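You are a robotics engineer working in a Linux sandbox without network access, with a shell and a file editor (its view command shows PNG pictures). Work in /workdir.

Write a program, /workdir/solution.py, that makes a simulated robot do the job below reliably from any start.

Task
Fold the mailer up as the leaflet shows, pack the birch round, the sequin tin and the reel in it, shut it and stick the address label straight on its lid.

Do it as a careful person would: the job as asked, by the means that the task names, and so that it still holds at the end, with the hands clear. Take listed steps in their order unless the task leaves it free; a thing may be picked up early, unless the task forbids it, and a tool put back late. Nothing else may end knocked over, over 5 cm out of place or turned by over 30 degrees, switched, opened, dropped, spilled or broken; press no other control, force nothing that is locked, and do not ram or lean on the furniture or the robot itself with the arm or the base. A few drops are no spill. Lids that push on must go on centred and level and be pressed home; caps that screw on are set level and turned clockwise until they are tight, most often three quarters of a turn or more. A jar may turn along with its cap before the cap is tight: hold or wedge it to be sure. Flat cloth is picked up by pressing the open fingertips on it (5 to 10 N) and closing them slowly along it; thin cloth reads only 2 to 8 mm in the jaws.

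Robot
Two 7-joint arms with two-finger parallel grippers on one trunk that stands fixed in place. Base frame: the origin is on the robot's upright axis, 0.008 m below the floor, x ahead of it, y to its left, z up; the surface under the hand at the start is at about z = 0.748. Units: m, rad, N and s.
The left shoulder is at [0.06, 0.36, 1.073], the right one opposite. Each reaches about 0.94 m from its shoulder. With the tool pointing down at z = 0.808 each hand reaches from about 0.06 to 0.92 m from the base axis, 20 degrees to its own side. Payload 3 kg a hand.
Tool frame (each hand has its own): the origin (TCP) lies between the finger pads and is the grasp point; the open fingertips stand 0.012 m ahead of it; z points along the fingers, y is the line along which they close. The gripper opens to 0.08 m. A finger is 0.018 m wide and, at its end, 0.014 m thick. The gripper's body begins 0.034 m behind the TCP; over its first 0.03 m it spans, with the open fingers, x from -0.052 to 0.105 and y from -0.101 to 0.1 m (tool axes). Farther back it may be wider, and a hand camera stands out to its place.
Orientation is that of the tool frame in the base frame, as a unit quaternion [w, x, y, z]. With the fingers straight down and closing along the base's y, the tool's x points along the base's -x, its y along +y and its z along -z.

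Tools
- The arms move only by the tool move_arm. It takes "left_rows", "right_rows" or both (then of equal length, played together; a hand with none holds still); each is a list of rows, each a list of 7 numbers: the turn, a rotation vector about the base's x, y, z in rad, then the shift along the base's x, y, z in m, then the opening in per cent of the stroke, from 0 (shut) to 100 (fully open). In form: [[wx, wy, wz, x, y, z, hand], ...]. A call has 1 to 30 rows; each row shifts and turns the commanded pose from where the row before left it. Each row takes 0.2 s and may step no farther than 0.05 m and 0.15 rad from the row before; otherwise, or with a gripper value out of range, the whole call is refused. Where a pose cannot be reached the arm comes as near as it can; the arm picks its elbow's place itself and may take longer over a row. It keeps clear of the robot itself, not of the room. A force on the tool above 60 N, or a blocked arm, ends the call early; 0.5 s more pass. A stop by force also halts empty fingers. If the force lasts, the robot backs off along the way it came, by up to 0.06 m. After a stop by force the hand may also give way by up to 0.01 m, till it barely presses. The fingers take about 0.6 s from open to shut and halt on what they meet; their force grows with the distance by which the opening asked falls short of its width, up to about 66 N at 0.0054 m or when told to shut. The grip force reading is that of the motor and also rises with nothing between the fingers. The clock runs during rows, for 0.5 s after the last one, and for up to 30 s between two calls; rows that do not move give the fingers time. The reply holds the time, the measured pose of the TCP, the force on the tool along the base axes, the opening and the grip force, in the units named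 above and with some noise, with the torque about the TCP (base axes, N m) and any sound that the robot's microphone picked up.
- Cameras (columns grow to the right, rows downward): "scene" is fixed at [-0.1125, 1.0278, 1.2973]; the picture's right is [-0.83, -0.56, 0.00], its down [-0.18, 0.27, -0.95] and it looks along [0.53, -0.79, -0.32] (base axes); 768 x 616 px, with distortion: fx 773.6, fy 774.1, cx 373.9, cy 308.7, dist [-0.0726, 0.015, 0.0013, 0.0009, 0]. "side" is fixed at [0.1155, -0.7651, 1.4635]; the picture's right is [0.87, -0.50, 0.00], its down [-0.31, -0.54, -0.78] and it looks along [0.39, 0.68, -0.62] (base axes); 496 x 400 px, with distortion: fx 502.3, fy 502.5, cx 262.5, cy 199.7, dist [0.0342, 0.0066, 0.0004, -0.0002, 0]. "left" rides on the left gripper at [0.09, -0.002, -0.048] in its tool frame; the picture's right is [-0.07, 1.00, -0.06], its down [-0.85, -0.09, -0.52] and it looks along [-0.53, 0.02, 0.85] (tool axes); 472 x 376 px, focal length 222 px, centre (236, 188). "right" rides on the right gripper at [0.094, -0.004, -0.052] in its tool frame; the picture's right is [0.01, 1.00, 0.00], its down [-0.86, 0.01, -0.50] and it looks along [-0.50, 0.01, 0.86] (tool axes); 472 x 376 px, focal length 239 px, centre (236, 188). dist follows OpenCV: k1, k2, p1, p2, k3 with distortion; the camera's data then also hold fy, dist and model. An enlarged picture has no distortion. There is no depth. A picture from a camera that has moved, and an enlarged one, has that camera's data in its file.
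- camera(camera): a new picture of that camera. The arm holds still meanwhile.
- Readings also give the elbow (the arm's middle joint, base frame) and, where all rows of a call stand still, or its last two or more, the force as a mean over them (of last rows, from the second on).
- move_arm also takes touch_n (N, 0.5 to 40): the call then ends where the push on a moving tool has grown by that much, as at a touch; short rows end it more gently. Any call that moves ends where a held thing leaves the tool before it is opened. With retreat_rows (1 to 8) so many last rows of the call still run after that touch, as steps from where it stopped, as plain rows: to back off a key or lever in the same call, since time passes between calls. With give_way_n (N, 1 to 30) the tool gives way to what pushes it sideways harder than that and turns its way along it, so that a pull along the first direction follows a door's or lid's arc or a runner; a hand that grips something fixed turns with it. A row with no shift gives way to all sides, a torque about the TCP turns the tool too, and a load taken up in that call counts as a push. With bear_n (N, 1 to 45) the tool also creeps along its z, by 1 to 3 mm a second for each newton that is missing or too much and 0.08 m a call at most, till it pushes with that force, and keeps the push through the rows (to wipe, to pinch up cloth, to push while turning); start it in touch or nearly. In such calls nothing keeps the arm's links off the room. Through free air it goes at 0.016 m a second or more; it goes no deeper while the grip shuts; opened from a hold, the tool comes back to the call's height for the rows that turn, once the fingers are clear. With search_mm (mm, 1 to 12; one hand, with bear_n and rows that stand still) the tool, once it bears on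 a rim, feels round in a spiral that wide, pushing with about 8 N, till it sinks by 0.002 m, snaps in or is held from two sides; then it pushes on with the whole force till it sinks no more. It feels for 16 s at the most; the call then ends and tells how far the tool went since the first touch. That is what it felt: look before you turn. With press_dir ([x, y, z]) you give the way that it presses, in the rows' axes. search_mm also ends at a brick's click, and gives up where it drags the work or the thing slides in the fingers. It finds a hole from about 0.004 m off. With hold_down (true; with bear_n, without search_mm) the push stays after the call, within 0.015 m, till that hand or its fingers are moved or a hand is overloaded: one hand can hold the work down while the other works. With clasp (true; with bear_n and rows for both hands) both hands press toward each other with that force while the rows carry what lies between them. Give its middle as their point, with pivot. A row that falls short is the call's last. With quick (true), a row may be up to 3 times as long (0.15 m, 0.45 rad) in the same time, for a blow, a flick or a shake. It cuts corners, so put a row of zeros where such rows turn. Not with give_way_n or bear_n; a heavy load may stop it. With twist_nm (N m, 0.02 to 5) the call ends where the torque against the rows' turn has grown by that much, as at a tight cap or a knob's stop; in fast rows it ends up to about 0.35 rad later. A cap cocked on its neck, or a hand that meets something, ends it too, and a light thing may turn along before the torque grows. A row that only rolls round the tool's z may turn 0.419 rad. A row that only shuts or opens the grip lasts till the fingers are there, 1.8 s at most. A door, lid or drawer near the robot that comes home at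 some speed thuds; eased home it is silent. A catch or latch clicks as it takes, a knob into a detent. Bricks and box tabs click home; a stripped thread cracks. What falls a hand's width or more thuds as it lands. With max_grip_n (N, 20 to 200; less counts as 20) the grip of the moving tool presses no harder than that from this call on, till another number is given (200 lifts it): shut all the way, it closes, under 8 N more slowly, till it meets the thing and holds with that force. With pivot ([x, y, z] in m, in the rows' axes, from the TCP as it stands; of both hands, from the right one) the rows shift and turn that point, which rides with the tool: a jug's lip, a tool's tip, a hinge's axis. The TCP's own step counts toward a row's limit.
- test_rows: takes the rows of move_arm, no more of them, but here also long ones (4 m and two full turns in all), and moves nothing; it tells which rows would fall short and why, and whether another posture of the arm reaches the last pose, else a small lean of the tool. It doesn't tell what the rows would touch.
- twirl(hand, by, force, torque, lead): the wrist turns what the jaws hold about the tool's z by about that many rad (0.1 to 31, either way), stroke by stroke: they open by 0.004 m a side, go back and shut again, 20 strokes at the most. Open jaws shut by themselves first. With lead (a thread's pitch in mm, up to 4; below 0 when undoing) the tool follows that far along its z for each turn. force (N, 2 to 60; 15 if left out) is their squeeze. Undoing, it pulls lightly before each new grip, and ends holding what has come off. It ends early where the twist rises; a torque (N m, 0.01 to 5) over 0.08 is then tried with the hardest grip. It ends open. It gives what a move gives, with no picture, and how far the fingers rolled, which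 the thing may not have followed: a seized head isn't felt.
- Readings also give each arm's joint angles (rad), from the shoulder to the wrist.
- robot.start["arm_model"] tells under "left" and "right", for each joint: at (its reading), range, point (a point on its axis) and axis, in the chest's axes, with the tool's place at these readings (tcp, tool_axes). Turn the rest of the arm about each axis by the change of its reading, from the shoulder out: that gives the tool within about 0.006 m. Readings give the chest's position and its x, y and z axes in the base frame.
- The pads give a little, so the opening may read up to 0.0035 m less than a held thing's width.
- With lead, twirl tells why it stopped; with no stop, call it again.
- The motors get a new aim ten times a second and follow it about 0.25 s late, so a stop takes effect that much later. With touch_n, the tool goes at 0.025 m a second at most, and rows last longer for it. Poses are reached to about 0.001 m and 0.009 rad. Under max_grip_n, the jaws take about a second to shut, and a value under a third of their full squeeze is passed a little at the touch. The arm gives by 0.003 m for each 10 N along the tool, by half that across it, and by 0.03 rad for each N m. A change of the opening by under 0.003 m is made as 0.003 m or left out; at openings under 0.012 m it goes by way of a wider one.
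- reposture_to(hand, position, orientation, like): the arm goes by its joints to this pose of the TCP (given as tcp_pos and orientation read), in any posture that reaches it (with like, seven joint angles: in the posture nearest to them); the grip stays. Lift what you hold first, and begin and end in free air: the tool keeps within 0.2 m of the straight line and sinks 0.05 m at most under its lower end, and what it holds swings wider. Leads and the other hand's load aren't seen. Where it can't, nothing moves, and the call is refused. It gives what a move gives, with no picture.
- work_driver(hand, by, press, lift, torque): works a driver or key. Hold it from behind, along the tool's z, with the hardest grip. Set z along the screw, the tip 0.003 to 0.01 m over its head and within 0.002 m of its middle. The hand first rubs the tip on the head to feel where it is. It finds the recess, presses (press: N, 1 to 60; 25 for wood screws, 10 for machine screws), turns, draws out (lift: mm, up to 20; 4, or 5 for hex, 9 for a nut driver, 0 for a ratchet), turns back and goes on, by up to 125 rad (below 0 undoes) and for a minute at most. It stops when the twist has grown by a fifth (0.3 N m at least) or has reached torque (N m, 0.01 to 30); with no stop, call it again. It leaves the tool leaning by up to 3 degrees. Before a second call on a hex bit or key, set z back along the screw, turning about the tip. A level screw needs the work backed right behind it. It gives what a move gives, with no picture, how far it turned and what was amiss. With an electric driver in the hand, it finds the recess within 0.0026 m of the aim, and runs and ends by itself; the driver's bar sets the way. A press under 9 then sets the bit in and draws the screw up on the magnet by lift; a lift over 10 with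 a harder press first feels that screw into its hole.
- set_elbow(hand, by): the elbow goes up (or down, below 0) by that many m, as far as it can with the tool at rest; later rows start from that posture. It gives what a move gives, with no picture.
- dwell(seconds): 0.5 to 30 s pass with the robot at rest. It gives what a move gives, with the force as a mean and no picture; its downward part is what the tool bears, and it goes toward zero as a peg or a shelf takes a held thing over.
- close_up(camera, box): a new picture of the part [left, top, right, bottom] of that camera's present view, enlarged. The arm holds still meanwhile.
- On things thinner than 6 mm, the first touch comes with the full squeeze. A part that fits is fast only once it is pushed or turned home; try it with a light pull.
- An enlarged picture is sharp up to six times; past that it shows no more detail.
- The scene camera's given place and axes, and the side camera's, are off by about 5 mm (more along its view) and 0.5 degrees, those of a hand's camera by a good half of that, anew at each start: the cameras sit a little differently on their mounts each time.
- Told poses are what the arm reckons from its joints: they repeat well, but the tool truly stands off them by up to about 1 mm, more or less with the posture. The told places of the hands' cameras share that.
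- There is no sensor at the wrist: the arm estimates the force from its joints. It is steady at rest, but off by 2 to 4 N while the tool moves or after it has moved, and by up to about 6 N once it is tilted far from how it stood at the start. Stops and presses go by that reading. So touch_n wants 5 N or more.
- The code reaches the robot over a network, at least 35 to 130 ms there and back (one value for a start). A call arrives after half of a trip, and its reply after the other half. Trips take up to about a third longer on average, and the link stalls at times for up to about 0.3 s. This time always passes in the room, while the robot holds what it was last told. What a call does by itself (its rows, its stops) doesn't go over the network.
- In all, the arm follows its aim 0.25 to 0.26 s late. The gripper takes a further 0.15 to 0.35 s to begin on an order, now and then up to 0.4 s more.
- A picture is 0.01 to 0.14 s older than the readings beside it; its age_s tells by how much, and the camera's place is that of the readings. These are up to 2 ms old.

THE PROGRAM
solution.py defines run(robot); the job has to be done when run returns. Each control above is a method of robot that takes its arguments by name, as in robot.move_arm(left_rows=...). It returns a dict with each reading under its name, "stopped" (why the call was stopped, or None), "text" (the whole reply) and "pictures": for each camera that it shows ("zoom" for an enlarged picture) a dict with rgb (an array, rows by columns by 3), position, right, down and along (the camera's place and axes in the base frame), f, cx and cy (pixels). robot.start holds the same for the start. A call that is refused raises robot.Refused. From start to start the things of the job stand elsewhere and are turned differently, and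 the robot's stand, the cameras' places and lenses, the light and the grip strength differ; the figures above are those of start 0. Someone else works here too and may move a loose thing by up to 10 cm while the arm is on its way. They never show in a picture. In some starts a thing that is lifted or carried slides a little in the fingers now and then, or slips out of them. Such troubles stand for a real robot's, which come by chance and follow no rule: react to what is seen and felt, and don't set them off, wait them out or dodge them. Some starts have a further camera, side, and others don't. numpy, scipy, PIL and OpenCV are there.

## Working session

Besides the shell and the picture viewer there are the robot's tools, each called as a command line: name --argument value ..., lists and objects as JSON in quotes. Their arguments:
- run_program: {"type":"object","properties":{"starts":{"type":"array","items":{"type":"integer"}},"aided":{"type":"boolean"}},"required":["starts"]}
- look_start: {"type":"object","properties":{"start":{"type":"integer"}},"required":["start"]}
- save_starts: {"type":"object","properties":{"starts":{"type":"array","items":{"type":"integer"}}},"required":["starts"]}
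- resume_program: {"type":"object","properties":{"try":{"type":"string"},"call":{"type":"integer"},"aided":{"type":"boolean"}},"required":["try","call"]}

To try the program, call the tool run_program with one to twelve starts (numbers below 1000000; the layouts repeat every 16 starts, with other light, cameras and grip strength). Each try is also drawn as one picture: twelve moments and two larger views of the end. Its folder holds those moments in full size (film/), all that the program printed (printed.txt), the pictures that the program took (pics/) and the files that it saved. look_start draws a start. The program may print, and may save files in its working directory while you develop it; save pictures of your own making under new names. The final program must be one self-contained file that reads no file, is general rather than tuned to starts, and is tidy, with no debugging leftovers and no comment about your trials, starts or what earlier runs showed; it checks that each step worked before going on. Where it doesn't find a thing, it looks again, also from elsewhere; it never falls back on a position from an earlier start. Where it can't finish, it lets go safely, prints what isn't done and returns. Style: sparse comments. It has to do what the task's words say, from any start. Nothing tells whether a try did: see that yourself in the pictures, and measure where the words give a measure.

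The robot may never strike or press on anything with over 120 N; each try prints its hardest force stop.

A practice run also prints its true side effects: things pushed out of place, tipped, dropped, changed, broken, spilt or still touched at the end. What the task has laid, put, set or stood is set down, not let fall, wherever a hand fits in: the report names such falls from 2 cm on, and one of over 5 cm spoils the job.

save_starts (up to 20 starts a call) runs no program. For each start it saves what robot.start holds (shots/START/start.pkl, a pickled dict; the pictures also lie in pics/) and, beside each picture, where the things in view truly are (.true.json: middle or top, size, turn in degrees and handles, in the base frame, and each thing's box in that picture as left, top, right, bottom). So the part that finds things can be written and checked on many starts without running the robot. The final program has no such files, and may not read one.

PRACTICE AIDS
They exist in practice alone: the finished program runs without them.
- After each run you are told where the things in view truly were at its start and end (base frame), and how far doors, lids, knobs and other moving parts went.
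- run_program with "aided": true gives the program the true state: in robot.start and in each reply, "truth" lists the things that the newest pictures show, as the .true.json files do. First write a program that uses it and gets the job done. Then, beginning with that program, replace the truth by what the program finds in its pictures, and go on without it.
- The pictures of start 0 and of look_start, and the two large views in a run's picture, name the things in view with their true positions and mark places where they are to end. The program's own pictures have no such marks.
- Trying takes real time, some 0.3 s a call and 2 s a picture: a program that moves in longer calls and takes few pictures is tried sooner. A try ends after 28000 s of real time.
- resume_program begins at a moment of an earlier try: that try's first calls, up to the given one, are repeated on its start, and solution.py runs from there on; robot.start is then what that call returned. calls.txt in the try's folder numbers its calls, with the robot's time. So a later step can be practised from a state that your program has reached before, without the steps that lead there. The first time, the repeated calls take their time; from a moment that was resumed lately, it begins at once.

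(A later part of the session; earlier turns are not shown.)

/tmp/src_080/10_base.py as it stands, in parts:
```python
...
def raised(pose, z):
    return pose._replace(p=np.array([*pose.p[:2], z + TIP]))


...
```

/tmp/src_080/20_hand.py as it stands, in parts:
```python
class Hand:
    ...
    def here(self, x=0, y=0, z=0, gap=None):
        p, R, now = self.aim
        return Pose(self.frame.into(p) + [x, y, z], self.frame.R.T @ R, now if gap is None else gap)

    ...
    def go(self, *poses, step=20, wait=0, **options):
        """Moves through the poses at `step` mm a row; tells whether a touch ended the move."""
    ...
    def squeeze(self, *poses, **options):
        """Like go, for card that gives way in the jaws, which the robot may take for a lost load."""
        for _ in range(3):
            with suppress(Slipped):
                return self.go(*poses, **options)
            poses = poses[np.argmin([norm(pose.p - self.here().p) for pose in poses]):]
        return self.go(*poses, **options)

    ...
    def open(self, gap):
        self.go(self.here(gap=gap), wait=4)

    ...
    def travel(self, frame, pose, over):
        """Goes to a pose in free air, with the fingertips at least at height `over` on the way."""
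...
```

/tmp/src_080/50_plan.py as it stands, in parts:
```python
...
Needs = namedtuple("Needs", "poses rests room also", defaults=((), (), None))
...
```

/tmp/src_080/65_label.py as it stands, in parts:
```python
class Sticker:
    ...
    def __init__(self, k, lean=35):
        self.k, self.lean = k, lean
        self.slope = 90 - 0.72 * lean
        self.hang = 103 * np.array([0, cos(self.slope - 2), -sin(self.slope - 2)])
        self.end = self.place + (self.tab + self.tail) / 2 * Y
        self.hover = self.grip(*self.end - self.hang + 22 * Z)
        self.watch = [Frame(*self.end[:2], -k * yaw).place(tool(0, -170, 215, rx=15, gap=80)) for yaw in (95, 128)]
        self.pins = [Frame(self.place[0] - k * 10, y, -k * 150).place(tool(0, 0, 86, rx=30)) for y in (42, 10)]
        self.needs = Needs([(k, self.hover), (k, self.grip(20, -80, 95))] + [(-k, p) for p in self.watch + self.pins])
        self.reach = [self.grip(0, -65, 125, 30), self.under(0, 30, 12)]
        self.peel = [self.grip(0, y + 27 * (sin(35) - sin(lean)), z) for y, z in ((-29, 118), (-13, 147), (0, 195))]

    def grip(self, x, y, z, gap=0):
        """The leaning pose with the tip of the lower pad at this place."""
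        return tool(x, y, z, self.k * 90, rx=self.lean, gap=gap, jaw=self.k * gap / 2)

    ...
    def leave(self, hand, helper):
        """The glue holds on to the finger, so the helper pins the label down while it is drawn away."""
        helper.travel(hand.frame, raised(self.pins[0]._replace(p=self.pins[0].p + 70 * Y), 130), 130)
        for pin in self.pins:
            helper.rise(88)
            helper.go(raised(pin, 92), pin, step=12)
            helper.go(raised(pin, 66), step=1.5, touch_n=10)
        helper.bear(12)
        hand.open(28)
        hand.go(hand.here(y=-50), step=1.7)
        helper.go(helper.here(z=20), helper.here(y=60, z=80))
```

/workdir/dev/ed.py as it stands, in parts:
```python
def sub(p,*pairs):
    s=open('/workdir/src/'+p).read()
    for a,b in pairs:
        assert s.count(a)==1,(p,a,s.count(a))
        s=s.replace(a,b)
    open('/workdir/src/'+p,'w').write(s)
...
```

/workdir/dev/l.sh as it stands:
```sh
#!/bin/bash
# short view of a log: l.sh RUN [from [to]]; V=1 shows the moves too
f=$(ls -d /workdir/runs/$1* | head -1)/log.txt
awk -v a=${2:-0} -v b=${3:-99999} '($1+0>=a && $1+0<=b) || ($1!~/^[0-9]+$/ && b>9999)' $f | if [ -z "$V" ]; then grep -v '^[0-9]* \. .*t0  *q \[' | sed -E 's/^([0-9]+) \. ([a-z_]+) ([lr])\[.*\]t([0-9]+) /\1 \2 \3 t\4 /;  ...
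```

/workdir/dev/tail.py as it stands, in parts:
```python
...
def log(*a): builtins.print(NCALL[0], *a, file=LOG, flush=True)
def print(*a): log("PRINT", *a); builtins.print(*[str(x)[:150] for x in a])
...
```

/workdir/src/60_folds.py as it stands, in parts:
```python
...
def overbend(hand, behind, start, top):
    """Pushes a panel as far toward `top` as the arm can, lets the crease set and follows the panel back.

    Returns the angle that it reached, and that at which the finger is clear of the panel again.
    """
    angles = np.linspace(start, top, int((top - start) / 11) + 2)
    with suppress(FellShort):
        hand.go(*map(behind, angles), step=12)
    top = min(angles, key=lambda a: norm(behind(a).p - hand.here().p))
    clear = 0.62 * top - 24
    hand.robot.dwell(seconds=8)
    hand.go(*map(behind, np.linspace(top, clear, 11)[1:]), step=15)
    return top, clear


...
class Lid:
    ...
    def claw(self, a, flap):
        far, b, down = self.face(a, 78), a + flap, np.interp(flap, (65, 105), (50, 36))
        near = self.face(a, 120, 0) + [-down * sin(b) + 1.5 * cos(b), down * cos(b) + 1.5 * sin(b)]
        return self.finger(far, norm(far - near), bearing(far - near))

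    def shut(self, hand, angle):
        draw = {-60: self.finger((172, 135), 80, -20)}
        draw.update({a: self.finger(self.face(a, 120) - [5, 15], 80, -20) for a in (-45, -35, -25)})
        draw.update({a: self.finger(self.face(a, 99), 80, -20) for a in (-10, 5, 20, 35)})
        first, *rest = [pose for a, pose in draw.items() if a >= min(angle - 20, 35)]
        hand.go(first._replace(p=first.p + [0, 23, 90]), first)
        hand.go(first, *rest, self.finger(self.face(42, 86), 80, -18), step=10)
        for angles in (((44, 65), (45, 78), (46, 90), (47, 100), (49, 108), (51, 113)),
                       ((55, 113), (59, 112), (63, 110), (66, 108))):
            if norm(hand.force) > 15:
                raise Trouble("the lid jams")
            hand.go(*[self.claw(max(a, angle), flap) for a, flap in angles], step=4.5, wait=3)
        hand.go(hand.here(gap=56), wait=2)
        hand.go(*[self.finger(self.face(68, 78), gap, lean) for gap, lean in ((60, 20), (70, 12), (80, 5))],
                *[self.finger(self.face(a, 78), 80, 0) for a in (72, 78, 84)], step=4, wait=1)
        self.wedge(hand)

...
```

```bash
cd /workdir; for s in 102 99 110; do echo "-- $s"; V=1 dev/l.sh 082_start$s | awk '/== shutting/{f=1} f' | grep -E " shut|L=|BW=|PRINT|reach" | cut -c1-150; done
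```

```text
-- 102
442 == shutting the lid cpu 74
454 . shut r[9.7 135. 148.9] F[-1 0 2] w80.1 M[532 -101 -95]t0 L=-52 TF=80
455 . shut r[9.8 -32.6 147.7] F[-3 1 3] w80.1 M[532 -101 -95]t0 L=40 TF=64
456 . shut r[9.9 -21.7 116. ] F[1 -1 4] w46.0 M[533 -103 -95]t0 L=52 TF=110
457 . shut r[10.4 -31.9 93.5] F[-1 1 4] w48.1 M[534 -103 -94]t0 L=66 TF=105
458 . shut r[9.8 -31.4 92.9] F[1 3 4] w56.4 M[534 -103 -94]t0
459 . shut r[9.9 -56.3 79.5] F[-1 1 4] w79.8 M[530 -108 -95]t0 L=83 TF=96
460 . wedge r[8.7 -56.4 69.1] F[0 2 2] w79.8 M[531 -107 -95]t0 L=92 TF=88
492 . travel l[-1.7 116. 138.9] F[2 -1 2] w43.9 M[529 -108 -96]t0 left hand out of reach, approached as far as the arm can: row 4 (row 4: the arm is s
492 PRINT laying the label: it found no way there; nothing moved
495 . rise l[-3.6 114.1 189.5] F[2 -3 4] w23.1 M[529 -108 -96]t0 left hand out of reach, approached as far as the arm can: row 3 (row 3: the arm is st
499 . rise r[18.6 -32.8 239.6] F[1 3 1] w15.3 M[480 -103 -109]t0 L=85 TF=94
513 . press_label r[18.7 44.7 72.8] F[-1 1 0] w28.1 M[481 -102 -109]t0 L=91 TF=89
-- 99
369 == shutting the lid cpu 78
385 . shut l[-10.1 135.1 149.3] F[-2 1 1] w79.8 M[463 70 -90]t0 L=-53 TF=79
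386 . shut l[-10.3 -33.1 149. ] F[-1 1 3] w79.8 M[463 70 -89]t0 L=42 TF=63
387 . shut l[-10.4 -20.1 116.6] F[0 1 5] w44.3 M[463 70 -89]t0 L=49 TF=116 stopped in row 12 (left hand): the held thing left the tool; the commanded 
387 PRINT shutting the lid: stopped in row 12 (left hand): the held thing left the tool; the commanded pose is now the measured one
389 . loosen l[-9.9 -20.7 118.9] F[1 -1 4] w59.5 M[463 70 -89]t0 L=47 TF=104
390 . rise l[-10.5 -20.9 239.7] F[1 0 -1] w59.4 M[463 70 -89]t0 L=14 TF=67
412 . shut l[-10.1 17.2 182.9] F[-1 1 1] w80.0 M[463 71 -90]t0
413 . shut l[-10.8 -32.3 148.5] F[-1 0 1] w80.0 M[463 71 -90]t0 L=40
414 . shut l[-10.3 -19.6 116.4] F[1 2 1] w46.4 M[463 71 -90]t0 L=48 TF=116
415 . shut l[-10.7 -30.7 94.3] F[3 -1 5] w47.2 M[463 71 -90]t0 L=64 TF=112
416 . shut l[-10.8 -30.5 93.8] F[1 -2 4] w56.3 M[463 71 -90]t0 TF=106
417 . shut l[-10.9 -54.9 81.2] F[0 2 3] w80.0 M[463 72 -90]t0 L=82 TF=97
418 . wedge l[-10.9 -56.5 70. ] F[-1 0 4] w79.8 M[463 72 -90]t0 L=91 TF=88
-- 110
404 == shutting the lid cpu 78
415 . shut r[9.7 134.4 149.9] F[3 0 3] w79.9 M[490 -18 -90]t0 L=-54 TF=77
416 . shut r[9.9 -33.8 148.1] F[2 0 5] w79.9 M[490 -18 -90]t0 L=40 TF=63
417 . shut r[9.6 -22.3 117.1] F[1 -3 4] w46.2 M[491 -18 -90]t0 L=51 TF=111
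418 . shut r[9.6 -32.6 94.8] F[1 -2 3] w49.3 M[491 -18 -90]t0 L=66 TF=105
419 . shut r[9.8 -31.4 94.2] F[0 -1 3] w56.4 M[491 -18 -90]t0
420 . shut r[9.7 -54.9 82.5] F[2 1 6] w79.9 M[491 -18 -90]t0 L=81 TF=98
421 . wedge r[9.7 -56.6 69.1] F[5 -3 6] w79.6 M[491 -18 -90]t0 L=91 TF=88
```

```bash
cd /workdir; V=1 Q=1 dev/l.sh 082_start102 476 500 | sed -E 's/hand out of reach.*\(row [0-9]+://' | cut -c1-190; n=$(grep "PRINT creasing the front ear" runs/082_start110/log.txt | cut -d' ' -f1); V=1 Q=1 dev/l.sh 082_start110 $((n-3)) $((n)) | sed -E 's/hand out of reach.*\(row [0-9]+://' | cut -c1-190;  n=$(grep "PRINT packing" runs/082_start102/log.txt | cut -d' ' -f1);  V=1 dev/l.sh 082_start102 $((n-7)) $((n+28)) | grep -v "fit\|spot\|rise\|travel.*t0 *$" | sed -E 's/hand out of reach.*\(row [0-9]+://' | cut -c1-190
```

```text
477 . take r[-0.4 -50.2 74.1] F[0 2 3] w29.9 M[527 -107 -95]t0 q [-1.4 0.7 1.2 2.5 1.2 -0.2 -3.7]
478 . take r[-0.1 -21.8 105.6] F[2 2 2] w29.9 M[527 -107 -95]t0 q [-1.4 0.6 1.1 2.5 0.8 -0.1 -3.2]
479 . squeeze r[-0.2 -34.2 97.1] F[1 1 4] w0.3 M[527 -107 -95]t0 q [-1.4 0.6 1.1 2.5 0.8 -0.1 -3.2]
480 . take r[-0.6 0.9 194.4] F[2 3 1] w0.3 M[527 -107 -95]t0 q [-1.5 0.2 1.3 2.5 0.8 0.2 -3. ]
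481 plate (76, 114, 75) None None
482 . lay_label r[-0. 30.8 213.9] F[-1 1 1] w0.5 M[527 -107 -95]t0 q [-0.9 0.3 0.8 2.1 -0.2 0.9 -2. ]
482 == aiming the label cpu 85
483 . travel r[18.6 2.1 214.2] F[0 1 1] w0.5 M[527 -107 -95]t0 q [-0.5 0.1 1. 2.3 -0.1 0.8 -0.9]
484 . aim_label r[20.4 11.4 185.1] F[1 3 1] w0.5 M[527 -107 -95]t0 q [-0.4 0.1 0.8 2.5 -1.4 0.3 0.2]
485 . travel l[-148.9 73.7 216.8] F[0 1 1] w80.1 M[527 -107 -95]t0 q [0.4 0.4 0. 1.9 0.3 0.9 -1.5]
487 . travel l[-114.6 163.2 215.3] F[1 -1 2] w80.1 M[527 -107 -95]t0 q [0.4 0.8 0.1 1.2 0.2 1.3 -1.9]
488 fit 0.74 err [-0.1 -1.4 -0.7] 
488 hanging (array([20.5, 61.4, 94.6]), np.float64(0.49597571268568286)) (array([20.2, 32.8, 145.3]), np.float64(0.6906546552672097), np.float64(95.29978382749425))
489 . lay r[18.8 8.6 173. ] F[0 4 3] w0.3 M[527 -107 -95]t0 q [-0.4 0.1 0.8 2.5 -1.4 0.4 0.3]
490 . lay r[18.9 -32.2 96.9] F[1 3 2] w0.3 M[529 -108 -96]t0 q [-0.3 0.3 0.8 2.5 -1.8 0.5 0.6]
491 . lay r[18.9 -32.2 97. ] F[1 3 2] w0.3 M[529 -108 -96]t0 q [-0.3 0.3 0.8 2.5 -1.8 0.5 0.6]
492 . travel l[-1.7 116. 138.9] F[2 -1 2] w43.9 M[529 -108 -96]t0 left  the arm is stretched; short by 0.015 m and 0.052 rad) q [0.5 1.3 0.3 0.4 0.2 1.7 -2.1]
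492 PRINT laying the label: it found no way there; nothing moved
494 . loosen l[-2.2 115.9 138.8] F[1 -1 2] w23.1 M[529 -108 -96]t0 q [0.5 1.3 0.3 0.5 0.2 1.6 -2.1]
495 . rise l[-3.6 114.1 189.5] F[2 -3 4] w23.1 M[529 -108 -96]t0 left  the arm is stretched; short by 0.026 m and 0.0 rad) q [0.5 1.2 0.3 0.4 0.1 1.7 -2.1]
496 . rise l[-36.2 65.1 239.4] F[1 -2 2] w23.1 M[529 -108 -96]t0 q [0.4 0.7 0.3 1.2 0.2 1.5 -2.1]
498 . loosen r[18.9 -32.5 98.3] F[1 2 2] w15.3 M[522 -107 -96]t0 q [-0.3 0.3 0.8 2.5 -1.8 0.5 0.6]
499 . rise r[18.6 -32.8 239.6] F[1 3 1] w15.3 M[480 -103 -109]t0 L=85 TF=94 q [-0.2 -0.3 0.7 2.6 -0.8 0.3 -0.2]
196 . overbend r[231.8 0.6 32.9] F[6 -1 11] w0.0 M[440 10 -90]t0 ROW=-0 RWT=-0 RIW=50 q [0.1 0.3 0.2 2.7 -0.3 0.2 0.6]
197 . fold r[236.6 -0.4 141. ] F[1 0 0] w0.0 M[440 9 -90]t0 RIW=46 q [-0. -0.1 0.4 2.7 0.1 0.5 0.3]
198 fit 0.92 err [-0.2 0.6 -0.3] 
198 == creasing the front ear cpu 43
198 spot [439.8 9.6 -90.3] 0.00 stay
199 . travel r[155.1 -95.5 126.6] F[1 1 1] w0.0 M[440 9 -90]t0 right  the arm would meet the other arm; short by 0.015 m and 0.0 rad) q [0.1 -0.2 0.6 2.9 0.2 0.4 0.5]
199 PRINT creasing the front ear: it found no way there; nothing moved
334 discs | s1.00 r24 reel [0.7 -0.1 -0. ] | s1.00 r23 birc [0.7 -0.6 -1.1] | s1.00 r22 sequ [-2.5 -1.7 2.3]
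334 discs | s1.00 r21 sequ [1. -0.6 -2.2] | s0.95 r25 reel [1.3 -1. -1.8] | s0.87 r27 birc [0.3 -0.7 -9.5]
337 discs | s0.82 r23 birc [0.1 0.3 -0.6]
337 PRINT packing the birch round: it is no longer where it was
339 . loosen l[-386.6 223.7 55. ] F[1 1 -1] w80.1 M[529 -98 -95]t0
361 . approach l[-1. 13.9 135. ] F[2 0 1] w80.1 M[529 -98 -95]t0
361 discs 
```

```bash
cd /workdir; python3 - <<'E'
import glob,re,collections
C=collections.Counter(); F=[]
for f in glob.glob('runs/0[78]*/log.txt')+glob.glob('runs/063*/log.txt'):
    for l in open(f):
        m=re.search(r'^\d+ \. (\w+) .* q \[(.*)\]',l)
        if not m: continue
        q=[float(x) for x in m[2].split()]
        if q[3]>=2.8: C[q[3],m[1],'meet' in l]+=1
print(sorted(C.items()))
E
```

```text
[((2.8, 'approach', False), 50), ((2.8, 'carry', False), 1), ((2.8, 'close', False), 15), ((2.8, 'fold', False), 49), ((2.8, 'fold', True), 1), ((2.8, 'lift', False), 96), ((2.8, 'loosen', False), 5), ((2.8, 'open', False), 17), ((2.8, 'overbend', False), 15), ((2.8, 'pinch_front', False), 12), ((2.8, 'reposture', False), 79), ((2.8, 'rise', False), 33), ((2.8, 'rise', True), 2), ((2.8, 'roll', False), 1), ((2.8, 'slide', False), 27), ((2.8, 'squeeze', False), 1), ((2.8, 'take', False), 9), ((2.8, 'travel', False), 532), ((2.9, 'approach', False), 33), ((2.9, 'fold', False), 17), ((2.9, 'lift', False), 22), ((2.9, 'loosen', False), 2), ((2.9, 'open', False), 3), ((2.9, 'overbend', False), 1), ((2.9, 'rise', False), 1), ((2.9, 'rise', True), 1), ((2.9, 'slide', False), 4), ((2.9, 'take', False), 12), ((2.9, 'travel', False), 36), ((2.9, 'travel', True), 1), ((3.0, 'approach', False), 9), ((3.0, 'fold', False), 3), ((3.0, 'rise', False), 2), ((3.0, 'travel', False), 8)]
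```

```bash
cd /workdir; python3 - <<'E'
exec(open('dev/ed.py').read())
sub('60_folds.py',("""            hand.go(*[self.claw(max(a, angle), flap) for a, flap in angles], step=4.5, wait=3)
        hand.go(hand.here(gap=56), wait=2)""","""            hand.squeeze(*[self.claw(max(a, angle), flap) for a, flap in angles], step=4.5, wait=3)
        hand.squeeze(hand.here(gap=56), wait=2)"""))
sub('65_label.py',("""        self.needs = Needs([(k, self.hover), (k, self.grip(20, -80, 95))] + [(-k, p) for p in self.watch + self.pins])
""","""        self.behind = raised(self.pins[0]._replace(p=self.pins[0].p + 40 * Y), 115)
        self.needs = Needs([(k, self.hover), (k, self.grip(20, -80, 95))]
                           + [(-k, pose) for pose in (*self.watch, self.behind, *self.pins)])
"""),
("""        helper.travel(hand.frame, raised(self.pins[0]._replace(p=self.pins[0].p + 70 * Y), 130), 130)
""","""        with suppress(FellShort):
            helper.travel(hand.frame, self.behind, 115)
"""))
E
K=70 python3 dev/t6.py | cut -c1-3,45-; dev/b.sh </dev/null
```

```text
 0  0.0 lidR 0.0 lab 0.0 pack 0.0 all 0.5 [550 -50 -60]
 1  0.0 lidR 0.1 lab 0.0 pack 0.0 all 0.0 [470   0 -95]
 2 .0 lidR 0.0 lab 0.0 pack 0.0 all 0.0 [480 -10 -90]
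 3 .0 lidR 0.1 lab 0.0 pack 0.0 all 0.0 [417  21 -90]
 4 .0 lidR 0.0 lab 0.0 pack 0.0 all 0.0 [480   0 -90]
 5 .0 lidR 0.8 lab 0.0 pack 0.0 all 0.0 [550 140 -85]
 6  0.6 lidR 0.0 lab 0.0 pack 0.0 all 0.7 [ 580 -100  -50]
 7  0.1 lidR 0.0 lab 0.0 pack 0.0 all 1.1 [ 560 -150  -50]
 9 .0 lidR 0.0 lab 0.0 pack 0.0 all 0.0 [490 -10 -90]
10  0.0 lidR 0.0 lab 0.0 pack 0.0 all 0.0 [450 -10 -95]
11  0.0 lidR 0.0 lab 0.2 pack 0.0 all 0.0 [500  10 -85]
12 .2 lidR 0.0 lab 0.0 pack 0.0 all 0.0 [490  10 -95]
13 .0 lidR 0.0 lab 0.0 pack 0.0 all 0.1 [ 460  -10 -100]
14  0.0 lidR 0.0 lab 0.0 pack 0.0 all 0.0 [500  10 -85]
15  0.0 lidR 0.0 lab 0.0 pack 0.0 all 0.0 [500   0 -85]
```

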